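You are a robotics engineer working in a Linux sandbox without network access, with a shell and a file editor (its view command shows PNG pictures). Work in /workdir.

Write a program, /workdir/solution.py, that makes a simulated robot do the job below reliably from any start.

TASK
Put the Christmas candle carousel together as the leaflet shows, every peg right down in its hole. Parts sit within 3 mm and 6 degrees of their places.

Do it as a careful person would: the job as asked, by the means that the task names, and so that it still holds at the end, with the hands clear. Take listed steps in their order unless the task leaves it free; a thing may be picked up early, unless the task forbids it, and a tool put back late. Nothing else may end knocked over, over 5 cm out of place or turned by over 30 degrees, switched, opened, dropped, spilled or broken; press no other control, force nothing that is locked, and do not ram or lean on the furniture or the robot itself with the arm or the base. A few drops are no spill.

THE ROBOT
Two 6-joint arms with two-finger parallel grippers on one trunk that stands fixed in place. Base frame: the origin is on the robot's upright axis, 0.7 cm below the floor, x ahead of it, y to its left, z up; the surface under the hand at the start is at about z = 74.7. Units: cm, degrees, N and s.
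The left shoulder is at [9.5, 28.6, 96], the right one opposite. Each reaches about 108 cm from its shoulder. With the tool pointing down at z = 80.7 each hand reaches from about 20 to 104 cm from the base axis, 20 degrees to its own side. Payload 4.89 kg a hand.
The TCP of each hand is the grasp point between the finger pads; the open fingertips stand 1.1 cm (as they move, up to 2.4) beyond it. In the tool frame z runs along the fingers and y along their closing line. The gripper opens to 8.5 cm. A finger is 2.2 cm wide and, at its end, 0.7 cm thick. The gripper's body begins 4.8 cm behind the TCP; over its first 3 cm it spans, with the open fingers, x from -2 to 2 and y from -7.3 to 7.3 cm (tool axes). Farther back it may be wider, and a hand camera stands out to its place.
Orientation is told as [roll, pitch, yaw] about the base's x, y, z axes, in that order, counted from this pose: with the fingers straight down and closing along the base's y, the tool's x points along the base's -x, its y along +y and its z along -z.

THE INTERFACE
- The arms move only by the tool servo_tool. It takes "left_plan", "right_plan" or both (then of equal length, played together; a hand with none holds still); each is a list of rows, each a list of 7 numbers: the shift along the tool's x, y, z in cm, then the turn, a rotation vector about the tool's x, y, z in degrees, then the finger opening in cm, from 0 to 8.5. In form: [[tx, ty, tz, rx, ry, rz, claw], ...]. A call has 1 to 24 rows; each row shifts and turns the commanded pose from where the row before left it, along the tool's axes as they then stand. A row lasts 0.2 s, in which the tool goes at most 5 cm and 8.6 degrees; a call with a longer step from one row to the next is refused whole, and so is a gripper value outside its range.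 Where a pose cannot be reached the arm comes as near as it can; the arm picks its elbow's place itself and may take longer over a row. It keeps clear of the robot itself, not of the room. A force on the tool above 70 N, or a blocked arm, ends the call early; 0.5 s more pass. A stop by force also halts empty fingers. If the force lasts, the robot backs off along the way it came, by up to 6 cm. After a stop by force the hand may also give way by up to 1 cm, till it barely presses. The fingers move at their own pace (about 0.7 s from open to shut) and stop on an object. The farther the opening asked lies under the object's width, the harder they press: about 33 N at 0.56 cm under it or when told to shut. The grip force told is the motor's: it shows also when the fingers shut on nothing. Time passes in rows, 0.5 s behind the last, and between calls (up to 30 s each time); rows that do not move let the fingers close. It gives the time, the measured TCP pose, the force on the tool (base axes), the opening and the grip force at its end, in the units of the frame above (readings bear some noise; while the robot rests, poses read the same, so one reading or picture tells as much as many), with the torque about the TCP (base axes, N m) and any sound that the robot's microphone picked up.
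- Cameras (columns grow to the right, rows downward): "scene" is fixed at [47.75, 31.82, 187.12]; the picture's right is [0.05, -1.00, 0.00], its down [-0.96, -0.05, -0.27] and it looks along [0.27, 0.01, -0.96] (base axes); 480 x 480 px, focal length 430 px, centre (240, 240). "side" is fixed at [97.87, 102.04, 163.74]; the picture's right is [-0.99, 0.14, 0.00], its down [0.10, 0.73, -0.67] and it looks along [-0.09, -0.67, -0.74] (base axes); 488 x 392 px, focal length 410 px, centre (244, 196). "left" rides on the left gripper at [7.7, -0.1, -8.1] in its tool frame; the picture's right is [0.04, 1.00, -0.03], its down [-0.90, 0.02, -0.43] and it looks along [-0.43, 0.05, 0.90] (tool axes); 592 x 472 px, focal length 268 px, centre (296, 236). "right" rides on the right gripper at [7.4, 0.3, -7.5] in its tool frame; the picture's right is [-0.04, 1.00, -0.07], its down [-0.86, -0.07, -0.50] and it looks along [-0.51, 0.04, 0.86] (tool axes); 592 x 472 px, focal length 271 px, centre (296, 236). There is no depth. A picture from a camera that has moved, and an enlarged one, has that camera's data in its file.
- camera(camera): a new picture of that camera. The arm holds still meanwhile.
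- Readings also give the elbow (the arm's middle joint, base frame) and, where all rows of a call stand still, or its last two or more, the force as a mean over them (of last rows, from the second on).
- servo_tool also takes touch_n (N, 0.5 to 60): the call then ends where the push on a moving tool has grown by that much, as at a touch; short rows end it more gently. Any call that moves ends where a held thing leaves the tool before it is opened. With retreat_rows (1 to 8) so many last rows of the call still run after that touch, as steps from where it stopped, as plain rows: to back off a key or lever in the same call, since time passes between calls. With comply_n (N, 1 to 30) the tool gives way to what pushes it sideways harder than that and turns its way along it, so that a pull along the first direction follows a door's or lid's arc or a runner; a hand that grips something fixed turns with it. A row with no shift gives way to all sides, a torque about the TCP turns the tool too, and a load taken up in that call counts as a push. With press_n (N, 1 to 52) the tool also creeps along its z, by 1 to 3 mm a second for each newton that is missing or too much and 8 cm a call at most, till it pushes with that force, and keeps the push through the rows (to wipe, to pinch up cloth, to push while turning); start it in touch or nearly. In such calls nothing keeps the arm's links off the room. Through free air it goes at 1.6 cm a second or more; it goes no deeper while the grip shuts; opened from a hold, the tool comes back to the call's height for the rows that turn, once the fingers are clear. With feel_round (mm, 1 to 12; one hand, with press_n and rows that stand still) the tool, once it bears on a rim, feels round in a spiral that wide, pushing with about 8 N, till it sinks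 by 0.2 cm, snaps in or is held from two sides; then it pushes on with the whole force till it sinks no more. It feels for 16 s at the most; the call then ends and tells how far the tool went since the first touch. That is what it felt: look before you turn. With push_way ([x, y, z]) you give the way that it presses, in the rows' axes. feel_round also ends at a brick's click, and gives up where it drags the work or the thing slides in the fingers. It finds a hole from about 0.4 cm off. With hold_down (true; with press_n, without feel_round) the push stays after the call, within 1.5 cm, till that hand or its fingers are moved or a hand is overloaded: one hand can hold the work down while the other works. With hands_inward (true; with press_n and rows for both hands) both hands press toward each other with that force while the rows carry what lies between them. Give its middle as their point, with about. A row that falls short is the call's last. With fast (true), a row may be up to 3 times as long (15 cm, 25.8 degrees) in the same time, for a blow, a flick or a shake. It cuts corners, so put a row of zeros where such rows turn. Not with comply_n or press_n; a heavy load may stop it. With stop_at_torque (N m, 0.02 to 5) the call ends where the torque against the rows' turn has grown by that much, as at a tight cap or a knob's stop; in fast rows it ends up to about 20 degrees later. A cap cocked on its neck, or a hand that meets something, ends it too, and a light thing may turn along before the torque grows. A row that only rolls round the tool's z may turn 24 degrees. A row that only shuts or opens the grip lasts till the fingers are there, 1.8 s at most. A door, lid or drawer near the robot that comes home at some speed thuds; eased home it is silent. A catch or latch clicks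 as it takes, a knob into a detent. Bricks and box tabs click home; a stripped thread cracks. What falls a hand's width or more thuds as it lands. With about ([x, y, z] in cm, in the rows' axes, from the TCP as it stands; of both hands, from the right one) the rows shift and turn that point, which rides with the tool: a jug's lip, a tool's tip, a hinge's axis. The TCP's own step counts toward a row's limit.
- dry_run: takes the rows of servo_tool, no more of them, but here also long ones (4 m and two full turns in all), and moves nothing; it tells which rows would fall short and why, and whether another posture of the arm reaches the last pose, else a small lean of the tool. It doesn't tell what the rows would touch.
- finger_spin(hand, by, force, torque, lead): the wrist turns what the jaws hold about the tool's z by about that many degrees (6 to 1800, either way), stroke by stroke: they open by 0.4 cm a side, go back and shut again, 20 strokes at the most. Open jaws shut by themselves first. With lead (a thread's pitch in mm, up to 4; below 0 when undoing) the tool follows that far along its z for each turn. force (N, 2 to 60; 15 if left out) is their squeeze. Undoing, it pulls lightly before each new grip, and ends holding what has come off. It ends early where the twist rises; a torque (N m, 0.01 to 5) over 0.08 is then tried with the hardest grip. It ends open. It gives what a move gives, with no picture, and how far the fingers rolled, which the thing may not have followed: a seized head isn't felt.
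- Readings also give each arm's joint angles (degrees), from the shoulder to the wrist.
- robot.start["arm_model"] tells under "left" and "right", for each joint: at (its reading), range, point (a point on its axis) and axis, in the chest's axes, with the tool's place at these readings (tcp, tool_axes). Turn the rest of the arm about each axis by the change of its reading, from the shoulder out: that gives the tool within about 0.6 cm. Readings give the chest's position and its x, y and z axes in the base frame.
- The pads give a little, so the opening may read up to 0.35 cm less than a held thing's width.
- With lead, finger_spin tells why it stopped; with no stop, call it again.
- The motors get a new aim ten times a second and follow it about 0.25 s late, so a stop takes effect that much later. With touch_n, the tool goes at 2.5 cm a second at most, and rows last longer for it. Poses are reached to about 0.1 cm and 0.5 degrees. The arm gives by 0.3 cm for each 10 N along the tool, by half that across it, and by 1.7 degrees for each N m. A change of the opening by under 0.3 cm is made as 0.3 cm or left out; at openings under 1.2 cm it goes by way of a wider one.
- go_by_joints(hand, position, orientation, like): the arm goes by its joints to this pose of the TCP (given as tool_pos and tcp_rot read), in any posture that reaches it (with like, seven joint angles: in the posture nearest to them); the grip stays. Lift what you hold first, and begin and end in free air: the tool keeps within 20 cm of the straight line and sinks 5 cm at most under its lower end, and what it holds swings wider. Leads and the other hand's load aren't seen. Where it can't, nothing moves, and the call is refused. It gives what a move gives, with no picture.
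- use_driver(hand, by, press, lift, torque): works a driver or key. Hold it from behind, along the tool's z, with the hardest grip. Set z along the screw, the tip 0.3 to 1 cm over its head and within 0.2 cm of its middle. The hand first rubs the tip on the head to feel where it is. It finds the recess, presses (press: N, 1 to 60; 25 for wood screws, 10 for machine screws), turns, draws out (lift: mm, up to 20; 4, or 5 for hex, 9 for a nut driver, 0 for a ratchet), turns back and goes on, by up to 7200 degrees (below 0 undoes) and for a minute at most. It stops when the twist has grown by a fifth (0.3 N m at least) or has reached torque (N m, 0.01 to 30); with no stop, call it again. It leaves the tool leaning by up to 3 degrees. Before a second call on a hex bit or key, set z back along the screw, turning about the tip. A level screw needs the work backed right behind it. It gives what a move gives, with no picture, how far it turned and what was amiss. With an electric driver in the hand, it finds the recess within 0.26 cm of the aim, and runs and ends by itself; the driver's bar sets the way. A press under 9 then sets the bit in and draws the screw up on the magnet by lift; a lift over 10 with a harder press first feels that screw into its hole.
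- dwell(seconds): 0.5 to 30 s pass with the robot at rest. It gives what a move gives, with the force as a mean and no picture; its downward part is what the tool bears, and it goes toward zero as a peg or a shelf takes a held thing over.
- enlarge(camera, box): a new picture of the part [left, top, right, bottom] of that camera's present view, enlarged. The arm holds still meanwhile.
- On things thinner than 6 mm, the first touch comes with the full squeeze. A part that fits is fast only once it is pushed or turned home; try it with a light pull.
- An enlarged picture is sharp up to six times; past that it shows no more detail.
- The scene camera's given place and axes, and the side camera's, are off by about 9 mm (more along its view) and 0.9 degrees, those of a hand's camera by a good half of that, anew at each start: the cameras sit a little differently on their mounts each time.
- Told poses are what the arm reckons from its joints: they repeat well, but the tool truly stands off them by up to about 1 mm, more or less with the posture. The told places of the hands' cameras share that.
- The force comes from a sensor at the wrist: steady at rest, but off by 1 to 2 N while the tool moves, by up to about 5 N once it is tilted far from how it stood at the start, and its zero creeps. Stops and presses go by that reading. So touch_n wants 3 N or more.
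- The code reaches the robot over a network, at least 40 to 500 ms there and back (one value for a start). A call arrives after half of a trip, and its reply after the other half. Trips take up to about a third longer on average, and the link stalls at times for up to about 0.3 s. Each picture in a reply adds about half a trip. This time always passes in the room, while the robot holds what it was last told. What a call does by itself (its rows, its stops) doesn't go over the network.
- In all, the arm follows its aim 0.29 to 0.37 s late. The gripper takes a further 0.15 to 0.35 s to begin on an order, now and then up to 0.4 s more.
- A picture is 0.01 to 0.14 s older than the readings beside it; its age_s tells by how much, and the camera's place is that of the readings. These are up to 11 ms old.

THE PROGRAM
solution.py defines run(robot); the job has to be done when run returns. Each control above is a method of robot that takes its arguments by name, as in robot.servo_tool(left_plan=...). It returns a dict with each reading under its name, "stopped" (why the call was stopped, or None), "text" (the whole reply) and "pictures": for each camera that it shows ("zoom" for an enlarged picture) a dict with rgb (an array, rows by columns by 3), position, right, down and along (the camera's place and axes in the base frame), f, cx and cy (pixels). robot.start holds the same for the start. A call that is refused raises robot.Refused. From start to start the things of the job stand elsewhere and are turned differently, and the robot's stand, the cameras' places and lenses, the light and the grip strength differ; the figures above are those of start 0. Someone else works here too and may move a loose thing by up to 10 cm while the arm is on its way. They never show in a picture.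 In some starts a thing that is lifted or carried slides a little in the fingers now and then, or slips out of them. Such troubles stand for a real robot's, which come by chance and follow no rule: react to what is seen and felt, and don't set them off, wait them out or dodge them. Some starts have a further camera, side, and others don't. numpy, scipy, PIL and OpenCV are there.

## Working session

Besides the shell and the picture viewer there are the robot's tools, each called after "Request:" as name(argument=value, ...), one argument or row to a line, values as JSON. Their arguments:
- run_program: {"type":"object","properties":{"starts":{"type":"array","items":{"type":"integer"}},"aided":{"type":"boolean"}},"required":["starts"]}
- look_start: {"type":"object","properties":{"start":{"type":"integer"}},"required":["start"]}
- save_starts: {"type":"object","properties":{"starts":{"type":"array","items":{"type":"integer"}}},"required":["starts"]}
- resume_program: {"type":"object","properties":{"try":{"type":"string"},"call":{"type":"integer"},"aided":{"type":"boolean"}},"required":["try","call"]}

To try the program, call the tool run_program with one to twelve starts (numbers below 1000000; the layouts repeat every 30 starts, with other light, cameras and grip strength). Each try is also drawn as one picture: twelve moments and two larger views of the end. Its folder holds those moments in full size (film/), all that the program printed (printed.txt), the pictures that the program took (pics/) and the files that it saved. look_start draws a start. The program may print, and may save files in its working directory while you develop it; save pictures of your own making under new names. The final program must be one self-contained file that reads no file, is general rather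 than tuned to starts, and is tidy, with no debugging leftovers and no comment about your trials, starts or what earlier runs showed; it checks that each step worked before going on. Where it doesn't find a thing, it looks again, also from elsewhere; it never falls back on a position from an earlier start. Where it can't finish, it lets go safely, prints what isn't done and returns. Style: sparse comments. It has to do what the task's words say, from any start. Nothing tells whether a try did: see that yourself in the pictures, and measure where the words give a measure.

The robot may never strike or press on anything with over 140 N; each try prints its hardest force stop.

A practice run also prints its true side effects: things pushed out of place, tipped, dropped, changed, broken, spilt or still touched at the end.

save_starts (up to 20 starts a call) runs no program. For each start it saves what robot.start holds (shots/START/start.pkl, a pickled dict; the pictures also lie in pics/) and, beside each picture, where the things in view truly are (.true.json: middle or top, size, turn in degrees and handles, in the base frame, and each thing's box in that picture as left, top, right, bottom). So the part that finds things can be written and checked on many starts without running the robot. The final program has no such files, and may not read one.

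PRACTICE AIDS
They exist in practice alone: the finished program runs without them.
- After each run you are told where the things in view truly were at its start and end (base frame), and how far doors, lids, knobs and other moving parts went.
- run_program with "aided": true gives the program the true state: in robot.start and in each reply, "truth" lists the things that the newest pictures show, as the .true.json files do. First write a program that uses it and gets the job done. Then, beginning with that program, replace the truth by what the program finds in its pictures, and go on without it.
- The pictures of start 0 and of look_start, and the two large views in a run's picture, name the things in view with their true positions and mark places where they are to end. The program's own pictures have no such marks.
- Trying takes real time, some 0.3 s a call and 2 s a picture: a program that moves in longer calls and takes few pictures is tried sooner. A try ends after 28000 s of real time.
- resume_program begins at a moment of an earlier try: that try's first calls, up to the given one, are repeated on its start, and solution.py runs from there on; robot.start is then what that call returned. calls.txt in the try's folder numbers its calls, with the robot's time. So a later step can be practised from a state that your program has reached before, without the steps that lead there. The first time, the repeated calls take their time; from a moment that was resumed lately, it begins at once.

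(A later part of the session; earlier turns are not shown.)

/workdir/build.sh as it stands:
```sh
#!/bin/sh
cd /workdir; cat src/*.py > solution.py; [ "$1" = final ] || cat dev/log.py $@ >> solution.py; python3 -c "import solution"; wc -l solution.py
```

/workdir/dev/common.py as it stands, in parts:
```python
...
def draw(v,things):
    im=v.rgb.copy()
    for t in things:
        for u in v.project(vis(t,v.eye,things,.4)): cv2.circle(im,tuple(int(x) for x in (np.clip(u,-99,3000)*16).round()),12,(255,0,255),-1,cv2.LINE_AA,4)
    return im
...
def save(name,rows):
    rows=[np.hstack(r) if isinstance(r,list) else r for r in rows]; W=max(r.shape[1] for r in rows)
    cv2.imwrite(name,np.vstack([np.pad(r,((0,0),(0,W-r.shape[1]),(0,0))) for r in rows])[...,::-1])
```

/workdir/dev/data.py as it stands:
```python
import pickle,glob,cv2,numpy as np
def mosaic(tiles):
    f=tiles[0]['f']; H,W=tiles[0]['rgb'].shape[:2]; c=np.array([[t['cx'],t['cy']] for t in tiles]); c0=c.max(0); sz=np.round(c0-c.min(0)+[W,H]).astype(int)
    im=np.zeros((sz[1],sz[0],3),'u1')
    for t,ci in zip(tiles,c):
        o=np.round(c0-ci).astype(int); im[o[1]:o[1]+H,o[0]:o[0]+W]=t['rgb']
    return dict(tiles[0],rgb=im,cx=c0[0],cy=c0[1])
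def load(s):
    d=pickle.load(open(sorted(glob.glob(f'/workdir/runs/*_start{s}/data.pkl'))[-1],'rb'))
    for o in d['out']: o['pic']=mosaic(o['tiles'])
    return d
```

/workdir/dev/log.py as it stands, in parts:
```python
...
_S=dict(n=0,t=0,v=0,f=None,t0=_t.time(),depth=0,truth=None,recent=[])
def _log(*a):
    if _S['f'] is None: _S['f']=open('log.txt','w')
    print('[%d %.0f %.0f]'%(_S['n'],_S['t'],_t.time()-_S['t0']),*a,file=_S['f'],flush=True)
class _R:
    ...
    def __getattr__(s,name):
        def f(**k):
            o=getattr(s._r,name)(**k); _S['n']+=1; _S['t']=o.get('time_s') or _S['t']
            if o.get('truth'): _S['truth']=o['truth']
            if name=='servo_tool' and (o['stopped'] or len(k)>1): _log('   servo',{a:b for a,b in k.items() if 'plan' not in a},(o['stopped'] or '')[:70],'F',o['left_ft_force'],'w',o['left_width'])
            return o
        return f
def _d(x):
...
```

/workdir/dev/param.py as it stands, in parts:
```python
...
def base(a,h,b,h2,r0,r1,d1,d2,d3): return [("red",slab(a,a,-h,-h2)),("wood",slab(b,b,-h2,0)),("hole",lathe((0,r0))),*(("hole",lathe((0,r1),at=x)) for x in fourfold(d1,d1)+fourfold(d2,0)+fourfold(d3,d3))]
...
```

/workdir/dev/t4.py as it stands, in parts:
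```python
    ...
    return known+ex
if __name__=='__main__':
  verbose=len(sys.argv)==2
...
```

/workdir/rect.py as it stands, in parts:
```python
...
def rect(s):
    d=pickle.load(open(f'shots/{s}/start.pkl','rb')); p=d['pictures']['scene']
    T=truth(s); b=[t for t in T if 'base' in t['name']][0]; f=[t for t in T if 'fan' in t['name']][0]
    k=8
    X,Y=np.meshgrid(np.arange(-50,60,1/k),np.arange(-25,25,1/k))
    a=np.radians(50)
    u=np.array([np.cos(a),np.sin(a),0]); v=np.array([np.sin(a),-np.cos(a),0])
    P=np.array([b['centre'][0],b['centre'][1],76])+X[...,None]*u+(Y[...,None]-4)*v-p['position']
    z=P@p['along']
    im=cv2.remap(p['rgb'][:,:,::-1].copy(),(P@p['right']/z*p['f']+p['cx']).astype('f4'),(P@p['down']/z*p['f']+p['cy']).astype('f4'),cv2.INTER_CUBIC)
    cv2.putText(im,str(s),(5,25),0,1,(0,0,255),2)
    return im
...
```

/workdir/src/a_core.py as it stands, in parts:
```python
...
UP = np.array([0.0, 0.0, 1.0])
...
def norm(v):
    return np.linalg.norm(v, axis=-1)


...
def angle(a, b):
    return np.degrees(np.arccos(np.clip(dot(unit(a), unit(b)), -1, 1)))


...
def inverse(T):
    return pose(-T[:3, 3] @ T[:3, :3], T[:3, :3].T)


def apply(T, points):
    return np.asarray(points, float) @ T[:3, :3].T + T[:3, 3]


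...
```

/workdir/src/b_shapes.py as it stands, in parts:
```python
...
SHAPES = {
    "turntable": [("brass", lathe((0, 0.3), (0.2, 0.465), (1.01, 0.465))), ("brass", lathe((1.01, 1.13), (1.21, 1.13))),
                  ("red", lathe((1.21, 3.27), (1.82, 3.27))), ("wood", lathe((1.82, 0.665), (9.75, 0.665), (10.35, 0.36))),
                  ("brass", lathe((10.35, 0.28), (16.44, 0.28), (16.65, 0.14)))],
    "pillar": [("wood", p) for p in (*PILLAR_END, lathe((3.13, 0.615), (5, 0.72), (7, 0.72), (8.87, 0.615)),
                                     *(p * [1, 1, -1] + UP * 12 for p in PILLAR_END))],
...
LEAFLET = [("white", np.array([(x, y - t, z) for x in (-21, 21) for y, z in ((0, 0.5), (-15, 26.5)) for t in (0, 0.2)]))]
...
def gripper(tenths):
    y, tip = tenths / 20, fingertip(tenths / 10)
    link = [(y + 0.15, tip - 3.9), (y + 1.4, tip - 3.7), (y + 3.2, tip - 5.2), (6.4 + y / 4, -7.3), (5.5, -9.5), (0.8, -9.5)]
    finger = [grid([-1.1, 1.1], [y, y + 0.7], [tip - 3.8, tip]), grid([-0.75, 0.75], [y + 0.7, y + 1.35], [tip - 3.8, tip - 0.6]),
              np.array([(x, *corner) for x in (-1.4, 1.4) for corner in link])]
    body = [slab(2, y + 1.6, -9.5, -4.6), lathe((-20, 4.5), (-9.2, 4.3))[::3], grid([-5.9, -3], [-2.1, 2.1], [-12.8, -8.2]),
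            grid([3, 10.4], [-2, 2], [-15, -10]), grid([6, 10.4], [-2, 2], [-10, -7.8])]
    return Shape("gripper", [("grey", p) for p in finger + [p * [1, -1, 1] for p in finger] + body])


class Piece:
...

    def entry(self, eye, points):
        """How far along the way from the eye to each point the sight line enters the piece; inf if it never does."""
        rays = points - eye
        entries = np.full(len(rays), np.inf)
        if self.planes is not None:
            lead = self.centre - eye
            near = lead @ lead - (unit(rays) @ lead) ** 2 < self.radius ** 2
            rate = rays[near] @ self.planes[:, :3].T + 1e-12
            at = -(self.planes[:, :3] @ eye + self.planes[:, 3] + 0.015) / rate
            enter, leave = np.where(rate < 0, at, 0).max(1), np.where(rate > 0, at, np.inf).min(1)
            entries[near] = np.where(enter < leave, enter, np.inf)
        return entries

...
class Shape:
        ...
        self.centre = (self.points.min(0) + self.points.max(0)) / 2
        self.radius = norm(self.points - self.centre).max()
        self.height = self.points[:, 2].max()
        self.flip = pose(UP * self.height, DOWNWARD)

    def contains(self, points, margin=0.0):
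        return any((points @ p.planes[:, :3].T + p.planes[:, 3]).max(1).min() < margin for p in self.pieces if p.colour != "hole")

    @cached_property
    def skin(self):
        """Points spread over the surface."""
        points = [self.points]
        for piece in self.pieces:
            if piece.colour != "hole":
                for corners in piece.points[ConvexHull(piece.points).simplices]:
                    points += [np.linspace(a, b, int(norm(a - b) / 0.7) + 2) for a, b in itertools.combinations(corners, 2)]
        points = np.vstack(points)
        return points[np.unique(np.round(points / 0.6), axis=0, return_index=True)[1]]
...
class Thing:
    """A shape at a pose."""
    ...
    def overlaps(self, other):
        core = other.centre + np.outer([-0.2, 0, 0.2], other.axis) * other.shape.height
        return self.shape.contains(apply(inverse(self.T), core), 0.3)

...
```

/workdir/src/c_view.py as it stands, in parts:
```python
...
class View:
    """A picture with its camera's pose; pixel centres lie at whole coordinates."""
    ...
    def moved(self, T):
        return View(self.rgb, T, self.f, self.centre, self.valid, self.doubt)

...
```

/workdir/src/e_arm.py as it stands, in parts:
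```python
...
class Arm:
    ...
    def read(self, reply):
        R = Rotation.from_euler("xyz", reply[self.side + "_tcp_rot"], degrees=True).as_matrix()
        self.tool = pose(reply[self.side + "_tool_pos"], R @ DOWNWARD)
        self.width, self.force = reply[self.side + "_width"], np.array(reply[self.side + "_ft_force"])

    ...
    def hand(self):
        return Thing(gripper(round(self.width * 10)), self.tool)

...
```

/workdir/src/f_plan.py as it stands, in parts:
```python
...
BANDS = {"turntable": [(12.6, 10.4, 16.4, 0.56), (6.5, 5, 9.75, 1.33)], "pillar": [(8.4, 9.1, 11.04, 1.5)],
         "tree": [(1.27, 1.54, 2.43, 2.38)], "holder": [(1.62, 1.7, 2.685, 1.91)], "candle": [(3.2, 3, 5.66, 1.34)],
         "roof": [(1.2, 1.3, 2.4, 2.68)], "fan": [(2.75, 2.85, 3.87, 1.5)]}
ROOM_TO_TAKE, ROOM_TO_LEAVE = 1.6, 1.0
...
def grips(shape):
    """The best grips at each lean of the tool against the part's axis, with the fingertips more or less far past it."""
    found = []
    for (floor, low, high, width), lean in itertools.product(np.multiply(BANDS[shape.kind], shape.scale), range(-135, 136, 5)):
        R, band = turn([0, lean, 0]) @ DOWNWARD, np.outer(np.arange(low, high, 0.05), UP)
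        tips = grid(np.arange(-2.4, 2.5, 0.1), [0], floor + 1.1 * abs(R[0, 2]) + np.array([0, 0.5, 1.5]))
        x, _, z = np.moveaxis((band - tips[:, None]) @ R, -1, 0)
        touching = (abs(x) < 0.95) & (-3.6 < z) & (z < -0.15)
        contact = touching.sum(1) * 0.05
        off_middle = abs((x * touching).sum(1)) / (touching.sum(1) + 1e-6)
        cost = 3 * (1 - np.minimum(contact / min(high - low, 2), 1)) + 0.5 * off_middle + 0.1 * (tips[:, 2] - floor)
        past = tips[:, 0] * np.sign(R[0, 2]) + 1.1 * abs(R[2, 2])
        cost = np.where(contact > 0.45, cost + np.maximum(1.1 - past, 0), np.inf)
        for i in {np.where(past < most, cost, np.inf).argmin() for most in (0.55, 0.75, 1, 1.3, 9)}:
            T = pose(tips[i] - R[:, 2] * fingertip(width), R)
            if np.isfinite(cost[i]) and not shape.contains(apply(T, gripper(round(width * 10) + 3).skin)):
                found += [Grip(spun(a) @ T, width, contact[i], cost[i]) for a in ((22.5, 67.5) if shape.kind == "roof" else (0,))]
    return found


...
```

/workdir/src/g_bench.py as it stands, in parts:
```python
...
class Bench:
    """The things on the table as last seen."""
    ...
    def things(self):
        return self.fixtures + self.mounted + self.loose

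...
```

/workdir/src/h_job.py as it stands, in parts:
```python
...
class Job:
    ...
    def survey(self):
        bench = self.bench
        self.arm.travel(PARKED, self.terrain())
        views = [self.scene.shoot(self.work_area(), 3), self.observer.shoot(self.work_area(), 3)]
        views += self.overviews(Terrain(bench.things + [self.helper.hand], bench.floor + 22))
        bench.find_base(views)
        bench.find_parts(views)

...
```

```bash
cd /workdir && grep -v "fit aligned" runs/008_start91/log.txt | cut -c1-260 | head -24; grep -n -i "touch" runs/008_start91/calls.txt | head -3 | cut -c1-900; wc -l src/*.py dev/log.py
```

```text
[49 39 47]    fit get_acquainted mat [2, 4, 6, 8, 10] d [-0.01 -0.05 -0.22] [-0. -0.  0.] sup 0.52 shown 3.79
[53 39 55] find_parts 
[53 39 79]    views [2, 4, 6, 8, 10, 1, 16] scale 1.020 base@[79.7 34.3 76.6] t0 mat z 75.59 seated 0 loose 19 roof@[82.7 54.3 76.9] t1 m0.62; fan@[102.   66.5  78.1] t0 m0.64; turntable@[97.8 43.  84.1] t0 m0.65; tree@[65.5 30.7 78.7] t0 m0.73; tree@[67.3 42.
[53 39 82] take turntable@[97.8 43.  84.1] t0  
[56 68 102]    fit take turntable [17, 18] d [ 0.14  0.2  -0.06] [-0.1  0.2  0. ] sup 0.76 shown 0.98
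[58 71 105]    fit take turntable [17, 18, 19] d [-0.2  -0.24  0.08] [ 0.3 -0.2  0. ] sup 0.73 shown 2.92
[58 71 105]    fit take turntable [19] d [ 0.09  0.01 -0.04] [-0.   0.4  0. ] sup 0.78 shown 0.94
[60 75 109]    servo {'touch_n': 6} stopped in row 8 (left hand): the force on the tool changed by as much F [-0.2, 0.1, 1.9] w 2.93
[60 75 109] !! SETBACK the fingers met something
[60 75 109] survey
[96 97 137]    fit find_base group [20, 21, 22, 23, 24, 25, 26] d [ 0.06 -0.02  0.01] [ 0.2  0.1 -0.1] sup 0.73 shown 6.55
[96 97 137] find_parts 
[96 97 140]    views [20, 21, 22, 23, 24, 25, 26] scale 1.020 base@[79.8 34.3 76.7] t0 mat z 75.59 seated 0 loose 19 roof@[82.7 54.3 76.9] t1 m0.61; fan@[102.   66.5  78. ] t0 m0.62; turntable@[97.7 43.  84.1] t0 m0.64; tree@[65.5 30.8 78.7] t1 m0.69; tree@[67
[96 97 141] take turntable@[97.7 43.  84.1] t0  
[99 105 148]    fit take turntable [27, 28] d [-0.04 -0.05  0.03] [-0.5  0.3  0. ] sup 0.77 shown 0.97
[101 108 151]    fit take turntable [27, 28, 29] d [ 0.01  0.04 -0.04] [ 0.5 -0.4  0. ] sup 0.72 shown 2.96
[101 108 151]    fit take turntable [29] d [ 0.1   0.01 -0.04] [-0.   0.5 -0. ] sup 0.77 shown 0.98
[103 112 155]    servo {'touch_n': 6} stopped in row 8 (left hand): the force on the tool changed by as much F [0.3, 0.2, 2.3] w 2.99
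[103 112 155] !! SETBACK the fingers met something
[103 112 155] survey
[139 134 185]    fit find_base group [30, 31, 32, 33, 34, 35, 36] d [-0.03  0.03 -0.01] [ 0.1 -0.1  0.1] sup 0.76 shown 6.58
[139 134 185] find_parts 
[139 134 186]    views [30, 31, 32, 33, 34, 35, 36] scale 1.020 base@[79.7 34.3 76.6] t0 mat z 75.59 seated 0 loose 19 roof@[82.7 54.4 76.9] t1 m0.62; fan@[102.   66.5  78.1] t0 m0.64; turntable@[97.7 43.  84.1] t0 m0.65; tree@[65.5 30.8 78.7] t0 m0.71; tree@[
[139 134 187] take turntable@[97.7 43.  84.1] t0  
  101 src/a_core.py
  203 src/b_shapes.py
  173 src/c_view.py
  172 src/d_fit.py
  170 src/e_arm.py
   97 src/f_plan.py
  117 src/g_bench.py
  263 src/h_job.py
   67 dev/log.py
 1363 total
```

```bash
cd /workdir && python3 - <<'E'
s=open('src/f_plan.py').read()
s=s.replace('''            if np.isfinite(cost[i]) and not shape.contains(apply(T, gripper(round(width * 10) + 3).skin)):
''','''            hand = gripper(round(width * 10) + 4)
            if np.isfinite(cost[i]) and not hand.contains(apply(inverse(T), shape.skin), 0.1):
''')
open('src/f_plan.py','w').write(s)
E
cat > dev/rl.py <<'E'
from common import *
def rundir(s): return sorted(glob.glob(f'/workdir/runs/*_start{s}*'))[-1] if '_' not in str(s) else '/workdir/runs/'+s
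def rview(d,n):
    r=pickle.load(open(f'{d}/views/{n:03d}.pkl','rb')); return View(cv2.imdecode(r['jpg'],1),r['T'],r['f'],r['centre'],cv2.imdecode(r['valid'],0),r['doubt']),r
def fits(d):
    f=open(d+'/fits.pkl','rb'); L=[]
    while 1:
        try: L.append(pickle.load(f))
        except EOFError: return L
def mkbench(r):
    T=dict(r['things']); b=Bench(T['base'],r['scale']); b.mat=Thing(b.shapes['mat'],T['mat']); b.leaflet=Thing(Shape('leaflet',LEAFLET),T['leaflet']) if 'leaflet' in T else None
    b.seated=dict(r['seated']); b.loose=[Thing(b.shapes[k],t) for k,t in r['things'][len(b.fixtures)+len(b.seated):]]; return b
class RB:
    def __init__(s,d): s.start=pickle.load(open(d+'/start.pkl','rb'))
if __name__=='__main__':
    d=rundir(sys.argv[1]); F=fits(d); ims=[]; W=int(os.environ.get('W',592))
    for n in map(int,sys.argv[2:]):
        v,r=rview(d,n); b=mkbench(r); hand=Thing(gripper(round(r['width']*10)),r['tool']); things=b.things+([hand] if r['cam']!='left' else [])
        if r['held']: things.append(Thing(b.shapes[r['held'][0]],r['tool']@r['held'][1]))
        for call,who,kind,T,ids,Ts in F:
            if n in ids and who!='aligned' and who!='check':
                v=v.moved(Ts[ids.index(n)])
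                if kind=='group':
                    D=T@inverse(b.base.T)
                    for t in [things[0]]+things[len(b.fixtures):len(b.fixtures)+len(b.seated)]: t.T=D@t.T
                else: min([t for t in things if t.kind==kind],key=lambda t:norm(t.T[:3,3]-T[:3,3])).T=T
        im=draw(v,things) if not os.environ.get('RAW') else v.rgb.copy()
        if r['cam']=='right': im=im[::-1,::-1].copy()
        im=cv2.resize(im,(W,W*im.shape[0]//im.shape[1]),interpolation=cv2.INTER_AREA); cv2.putText(im,str(n),(4,16),0,.5,(255,0,255),1); ims.append(im)
    H=max(i.shape[0] for i in ims); ims=[np.pad(i,((0,H-i.shape[0]),(0,0),(0,0))) for i in ims]; c=int(os.environ.get('C',3))
    save('v/a.png',[ims[i:i+c] for i in range(0,len(ims),c)])
E
python3 dev/rl.py 91 17 18 19
cat > dev/t6.py <<'E'
from common import *
for k in BANDS:
    t0=time.time(); G=grips(Shape(k,SHAPES[k])); print(k,len(G),'%.1fs'%(time.time()-t0),' '.join('%d:w%.1f/c%.1f/%.1f'%(round(angle(g.T[:3,2],-UP)),g.width,g.contact,g.cost) for g in G if g.T[0,2]>-.01 and round(angle(g.T[:3,2],-UP)) in (0,20,45,60,90,120)))
E
python3 dev/t6.py
```

```text
turntable 470 0.2s 120:w0.6/c0.6/3.3 120:w0.6/c2.2/0.1 120:w0.6/c1.1/2.2 120:w0.6/c1.7/0.8 120:w0.6/c2.1/0.1 90:w0.6/c1.9/0.3 90:w0.6/c1.9/0.5 90:w0.6/c1.9/0.7 90:w0.6/c1.9/0.9 60:w0.6/c2.1/0.1 60:w0.6/c0.6/3.3 60:w0.6/c1.1/2.2 60:w0.6/c1.7/0.8 60:w0.6/c2.1/0.1 45:w0.6/c1.0/2.4 45:w0.6/c1.6/1.1 45:w0.6/c2.1/0.2 45:w0.6/c2.7/0.1 45:w0.6/c0.6/3.3 20:w0.6/c2.3/0.5 20:w0.6/c3.2/0.2 20:w0.6/c1.1/2.4 20:w0.6/c3.5/0.0 20:w0.6/c1.7/1.2 0:w0.6/c3.5/0.0 120:w1.3/c0.6/3.3 120:w1.3/c1.1/2.2 120:w1.3/c1.7/0.8 120:w1.3/c2.1/0.1 90:w1.3/c1.9/0.3 90:w1.3/c1.9/0.5 90:w1.3/c1.9/0.7 90:w1.3/c1.9/0.9 60:w1.3/c2.1/0.1 60:w1.3/c0.6/3.3 60:w1.3/c1.1/2.2 60:w1.3/c1.7/0.8 60:w1.3/c2.1/0.1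 45:w1.3/c2.7/0.1 45:w1.3/c1.0/2.4 45:w1.3/c1.6/1.1 45:w1.3/c2.1/0.2 45:w1.3/c0.6/3.3 20:w1.3/c2.3/0.5 20:w1.3/c2.8/0.2 20:w1.3/c2.9/0.0 20:w1.3/c1.1/2.4 20:w1.3/c1.7/1.2
pillar 258 0.1s 120:w1.5/c0.6/3.4 120:w1.5/c1.1/2.3 120:w1.5/c2.0/0.2 120:w1.5/c1.5/1.2 120:w1.5/c1.7/0.8 90:w1.5/c1.9/0.9 90:w1.5/c1.9/0.3 90:w1.5/c1.9/0.5 90:w1.5/c1.9/0.7 60:w1.5/c0.6/3.2 60:w1.5/c1.1/2.2 60:w1.5/c2.0/0.1 60:w1.5/c1.6/0.9 60:w1.5/c1.9/0.3 45:w1.5/c2.0/0.1 45:w1.5/c1.0/2.3 45:w1.5/c1.6/1.0 45:w1.5/c2.0/0.2 45:w1.5/c0.6/3.2 20:w1.5/c2.0/0.5 20:w1.5/c2.0/0.2 20:w1.5/c2.0/0.1 20:w1.5/c1.1/2.4 20:w1.5/c1.7/1.2 0:w1.5/c2.0/0.0
tree 188 0.1s 120:w2.4/c0.9/0.1 120:w2.4/c0.9/1.0 120:w2.4/c0.6/2.1 120:w2.4/c0.9/0.3 90:w2.4/c0.9/0.3 90:w2.4/c0.9/0.5 90:w2.4/c0.9/0.7 90:w2.4/c0.9/0.9 60:w2.4/c0.9/0.4 60:w2.4/c0.6/1.4 45:w2.4/c0.9/0.4 45:w2.4/c0.7/1.0 20:w2.4/c0.9/0.4 20:w2.4/c0.6/1.5 20:w2.4/c0.7/0.7 20:w2.4/c0.5/1.9 0:w2.4/c0.9/0.0
holder 184 0.0s 120:w1.9/c0.8/1.5 120:w1.9/c1.0/0.3 120:w1.9/c1.0/0.1 120:w1.9/c0.6/2.5 90:w1.9/c0.9/0.6 90:w1.9/c0.9/0.8 90:w1.9/c0.9/1.0 90:w1.9/c0.9/1.2 60:w1.9/c0.9/0.8 60:w1.9/c0.5/1.9 45:w1.9/c0.8/1.0 45:w1.9/c0.6/1.6 20:w1.9/c0.9/0.8 20:w1.9/c0.5/1.8 20:w1.9/c0.6/1.2 0:w1.9/c0.9/0.3
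candle 249 0.0s 120:w1.3/c0.6/3.3 120:w1.3/c2.2/0.1 120:w1.3/c1.1/2.2 120:w1.3/c1.7/0.9 120:w1.3/c2.1/0.1 90:w1.3/c1.9/0.5 90:w1.3/c1.9/0.3 90:w1.3/c1.9/0.3 90:w1.3/c1.9/0.9 90:w1.3/c1.9/0.7 60:w1.3/c2.1/0.1 60:w1.3/c1.1/2.2 60:w1.3/c1.7/0.8 60:w1.3/c0.6/3.3 45:w1.3/c1.0/2.4 45:w1.3/c1.6/1.1 45:w1.3/c2.0/0.1 45:w1.3/c2.1/0.1 45:w1.3/c0.6/3.3 20:w1.3/c1.9/0.6 20:w1.3/c2.0/0.1 20:w1.3/c2.1/0.0 20:w1.3/c1.1/2.4 20:w1.3/c1.7/1.2 0:w1.3/c2.3/0.0
roof 202 0.0s 60:w2.7/c1.0/0.8 60:w2.7/c1.0/0.8 60:w2.7/c0.6/1.7 60:w2.7/c0.6/1.7 45:w2.7/c1.0/0.8 45:w2.7/c1.0/0.8 45:w2.7/c0.7/1.3 45:w2.7/c0.7/1.3 20:w2.7/c1.0/0.8 20:w2.7/c1.0/0.8 20:w2.7/c0.6/1.7 20:w2.7/c0.6/1.7 20:w2.7/c0.7/1.1 20:w2.7/c0.7/1.1 20:w2.7/c0.6/2.1 20:w2.7/c0.6/2.1 0:w2.7/c1.1/0.1 0:w2.7/c1.1/0.1
fan 101 0.1s 60:w1.5/c0.9/0.7 60:w1.5/c0.6/1.8 45:w1.5/c0.9/0.7 45:w1.5/c0.7/1.3 20:w1.5/c0.9/0.7 20:w1.5/c0.6/1.7 20:w1.5/c0.7/1.1 20:w1.5/c0.5/2.2 0:w1.5/c1.0/0.2Traceback (most recent call last):
  File "/workdir/dev/rl.py", line 27, in <module>
    im=draw(v,things) if not os.environ.get('RAW') else v.rgb.copy()
       ~~~~^^^^^^^^^^
  File "/workdir/dev/common.py", line 27, in draw
    for u in v.project(vis(t,v.eye,things,.4)): cv2.circle(im,tuple(int(x) for x in (np.clip(u,-99,3000)*16).round()),12,(255,0,255),-1,cv2.LINE_AA,4)
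                       ~~~^^^^^^^^^^^^^^^^^^^
  File "/workdir/dev/common.py", line 20, in vis
    X=t.outline(eye,sp)[0]
      ~~~~~~~~~^^^^^^^^
  File "/workdir/src/b_shapes.py", line 189, in outline
    colours = np.repeat([COLOUR_NAMES.index(p.colour) for p in self.shape.pieces], [len(c[0]) for c in contours])
                         ~~~~~~~~~~~~~~~~~~^^^^^^^^^^
ValueError: 'grey' is not in list
```

View /workdir/v/a.png

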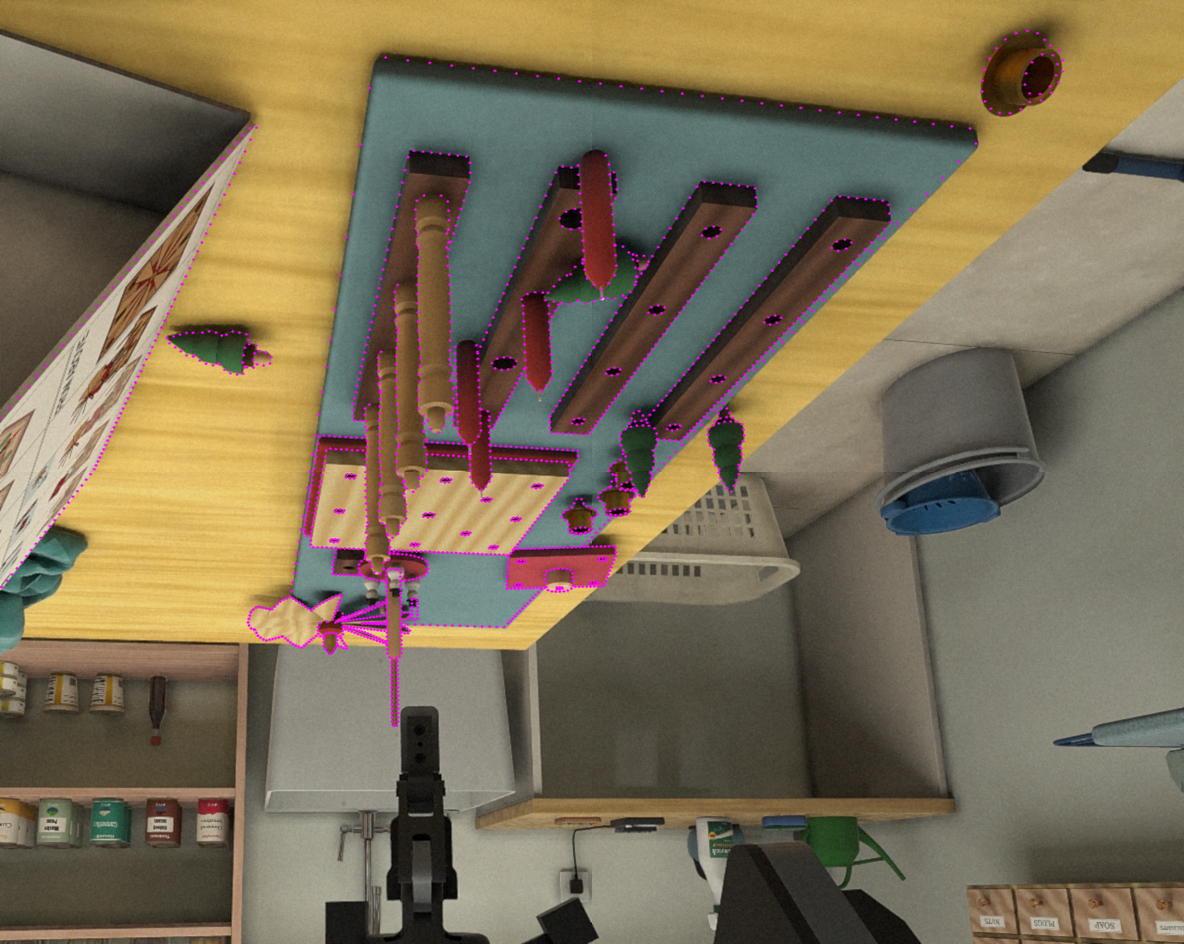

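```bash
cd /workdir && python3 - <<'E'
s=open('src/f_plan.py').read()
s=s.replace('''            hand = gripper(round(width * 10) + 4)
            if np.isfinite(cost[i]) and not hand.contains(apply(inverse(T), shape.skin), 0.1):
''','''            beyond_fingers = gripper(round((width + ROOM_TO_TAKE) * 10)).pieces[4:]
            if np.isfinite(cost[i]) and not any(p.contains(apply(inverse(T), shape.skin), 0.8) for p in beyond_fingers):
''')
open('src/f_plan.py','w').write(s)
s=open('src/b_shapes.py').read()
a=s.index('    def contains'); b=s.index('    @cached_property\n    def skin')
s=s[:a]+s[b:]
s=s.replace('''    def entry(self''','''    def contains(self, points, margin):
        return self.planes is not None and (points @ self.planes[:, :3].T + self.planes[:, 3]).max(1).min() < margin

    def entry(self''').replace("np.where(enter < leave, enter, np.inf)","np.where((0 < enter) & (enter < leave), enter, np.inf)")
s=s.replace("return self.shape.contains(apply(inverse(self.T), core), 0.3)","return any(piece.contains(apply(inverse(self.T), core), 0.3) for piece in self.shape.pieces)")
s=s.replace('''[("grey", p) for p in finger + [p * [1, -1, 1] for p in finger] + body]''','''[("grey", p) for p in [p * [1, side, 1] for p in finger for side in (1, -1)] + body]''')
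open('src/b_shapes.py','w').write(s)
s=open('dev/common.py').read()
s=s.replace("SS=[","COLOUR_NAMES.append('grey')\nSS=[")
open('dev/common.py','w').write(s)
s=open('dev/log.py').read()
s=s.replace("            return o\n","            if o.get('stopped') and o['stopped'][30:60] not in _S.setdefault('said',set()): _S['said'].add(o['stopped'][30:60]); _log('   FULL',o['stopped'])\n            return o\n").replace("[:70]","[:18]")
open('dev/log.py','w').write(s)
E
./build.sh; python3 dev/rl.py 91 17 18 19
```

```text
1365 solution.py
```

View /workdir/v/a.png

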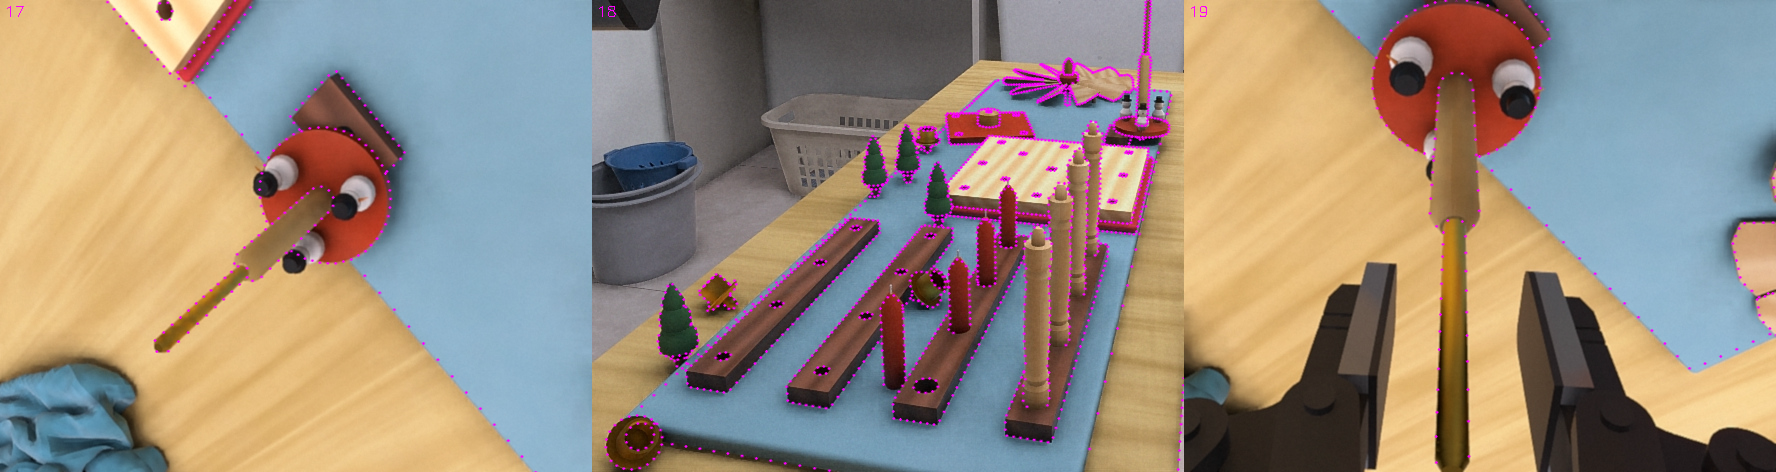

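Request:
run_program(
  starts=[91,105],
  aided=true,
)

```text
start 91: the program ran to its end; ended at 644 s after 486 calls; force stops 0; side effects: none; picture: runs/009_start91/film.png
truly, at the start (base frame, cm): carousel fan middle [102.0, 66.4, 78.1], turned 112.0 degrees; carousel roof middle [82.6, 54.2, 76.9], turned -22.0 degrees; snowman turntable middle [97.7, 42.8, 84.2], turned -127.0 degrees; carousel base middle [79.7, 34.2, 76.6], turned -132.0 degrees; carousel pillar middle [73.2, 17.6, 82.0], turned -166.0 degrees; candle holder middle [72.8, 50.5, 77.0], turned -50.0 degrees; carousel candle middle [68.1, 22.2, 78.9], turned 3.0 degrees; wooden fir tree middle [67.2, 42.4, 78.8], turned 127.0 degrees; carousel pillar middle [68.6, 12.5, 82.0], turned -132.0 degrees; candle holder middle [59.1, 18.4, 76.8], turned 151.0 degrees; carousel candle middle [63.5, 17.1, 78.9], turned -144.0 degrees; wooden fir tree middle [65.5, 30.6, 78.8], turned 76.0 degrees; carousel pillar middle [63.9, 7.4, 82.0], turned 93.0 degrees; candle holder middle [45.9, 27.0, 75.6], turned 159.0 degrees; carousel candle middle [58.9, 12.1, 78.9], turned -23.0 degrees; wooden fir tree middle [63.0, 40.3, 78.8], turned -100.0 degrees
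truly, at the end (base frame, cm): carousel fan middle [102.0, 66.4, 78.1], turned 112.0 degrees; carousel roof middle [79.6, 34.3, 89.2], turned -42.0 degrees; snowman turntable middle [79.6, 34.2, 85.1], turned -93.0 degrees; carousel base middle [79.6, 34.2, 76.6], turned -132.0 degrees; carousel pillar middle [79.3, 39.7, 82.8], turned -91.0 degrees; candle holder middle [89.7, 34.6, 78.0], turned -81.0 degrees; carousel candle middle [69.6, 33.8, 81.2], turned 17.0 degrees; wooden fir tree middle [84.6, 39.6, 79.8], turned -14.0 degrees; carousel pillar middle [85.1, 34.5, 82.8], turned -100.0 degrees; candle holder middle [69.5, 33.8, 78.0], turned 25.0 degrees; carousel candle middle [79.1, 44.2, 81.2], turned 153.0 degrees; wooden fir tree middle [74.6, 28.8, 79.8], turned 87.0 degrees; carousel pillar middle [74.1, 34.0, 82.8], turned 114.0 degrees; candle holder middle [80.1, 24.1, 78.0], turned 100.0 degrees; carousel candle middle [80.1, 24.2, 81.2], turned -70.0 degrees; wooden fir tree middle [85.1, 29.2, 79.8], turned 13.0 degrees
Looking again: the arm stopped: stopped in row 8 (left hand): the held thing left the tool; the commanded pose is now the measured one
Looking again: the arm stopped: stopped in row 5 (left hand): the held thing left the tool; the commanded pose is now the measured one
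Looking again: the fan is no longer where it was

start 105: the program ran to its end; ended at 420 s after 266 calls; force stops 0; side effects: none; picture: runs/009_start105/film.png
truly, at the start (base frame, cm): carousel fan middle [106.1, 55.6, 77.9], turned 96.0 degrees; carousel roof middle [84.7, 55.9, 76.7], turned -148.0 degrees; snowman turntable middle [93.9, 40.4, 83.8], turned -163.0 degrees; carousel base middle [80.5, 31.4, 76.4], turned -142.0 degrees; carousel pillar middle [72.9, 15.2, 81.5], turned 47.0 degrees; candle holder middle [75.0, 50.4, 75.4], turned -167.0 degrees; carousel candle middle [69.9, 18.2, 78.7], turned -138.0 degrees; wooden fir tree middle [43.9, 26.1, 75.3], turned 35.0 degrees; carousel pillar middle [69.9, 8.6, 81.7], turned -79.0 degrees; candle holder middle [39.3, 9.1, 75.4], turned 144.0 degrees; carousel candle middle [65.1, 13.4, 78.7], turned -8.0 degrees; wooden fir tree middle [65.1, -9.3, 75.9], turned -146.0 degrees; carousel pillar middle [62.5, 5.3, 81.5], turned -18.0 degrees; candle holder middle [53.9, -5.2, 75.7], turned -126.0 degrees; carousel candle middle [60.3, 8.7, 78.7], turned 57.0 degrees; wooden fir tree middle [61.8, 31.6, 78.6], turned -73.0 degrees
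truly, at the end (base frame, cm): carousel fan middle [106.1, 55.6, 77.9], turned 96.0 degrees; carousel roof middle [84.7, 55.9, 76.7], turned -148.0 degrees; snowman turntable middle [80.5, 31.3, 84.8], turned -156.0 degrees; carousel base middle [80.5, 31.4, 76.4], turned -142.0 degrees; carousel pillar middle [75.1, 32.0, 82.5], turned 68.0 degrees; candle holder middle [75.0, 50.4, 75.4], turned -167.0 degrees; carousel candle middle [69.9, 18.2, 78.7], turned -138.0 degrees; wooden fir tree middle [43.9, 26.1, 75.3], turned 35.0 degrees; carousel pillar middle [79.9, 25.9, 82.5], turned 3.0 degrees; candle holder middle [39.3, 9.1, 75.4], turned 144.0 degrees; carousel candle middle [65.1, 13.4, 78.7], turned -8.0 degrees; wooden fir tree middle [65.1, -9.3, 75.9], turned -146.0 degrees; carousel pillar middle [81.2, 36.8, 82.5], turned 79.0 degrees; candle holder middle [53.9, -5.2, 75.7], turned -126.0 degrees; carousel candle middle [60.3, 8.7, 78.7], turned 57.0 degrees; wooden fir tree middle [76.1, 37.0, 79.5], turned -130.0 degrees
Looking again: no tree can be gripped
Looking again: no tree can be gripped
Looking again: no tree can be gripped
```

```bash
cd /workdir && wc -l src/*.py dev/*.py && cat build.sh
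```

```text
  101 src/a_core.py
  203 src/b_shapes.py
  173 src/c_view.py
  172 src/d_fit.py
  170 src/e_arm.py
   98 src/f_plan.py
  117 src/g_bench.py
  263 src/h_job.py
   40 dev/basic.py
   30 dev/cal0.py
   41 dev/cal1.py
   25 dev/col.py
   88 dev/collect.py
   39 dev/common.py
   11 dev/data.py
   68 dev/log.py
   51 dev/param.py
   31 dev/rl.py
    6 dev/show.py
   13 dev/t1.py
   15 dev/t2.py
   17 dev/t3.py
   24 dev/t4.py
   17 dev/t5.py
    3 dev/t6.py
 1816 total
#!/bin/sh
cd /workdir; cat src/*.py > solution.py; [ "$1" = final ] || cat dev/log.py $@ >> solution.py; python3 -c "import solution"; wc -l solution.py
```

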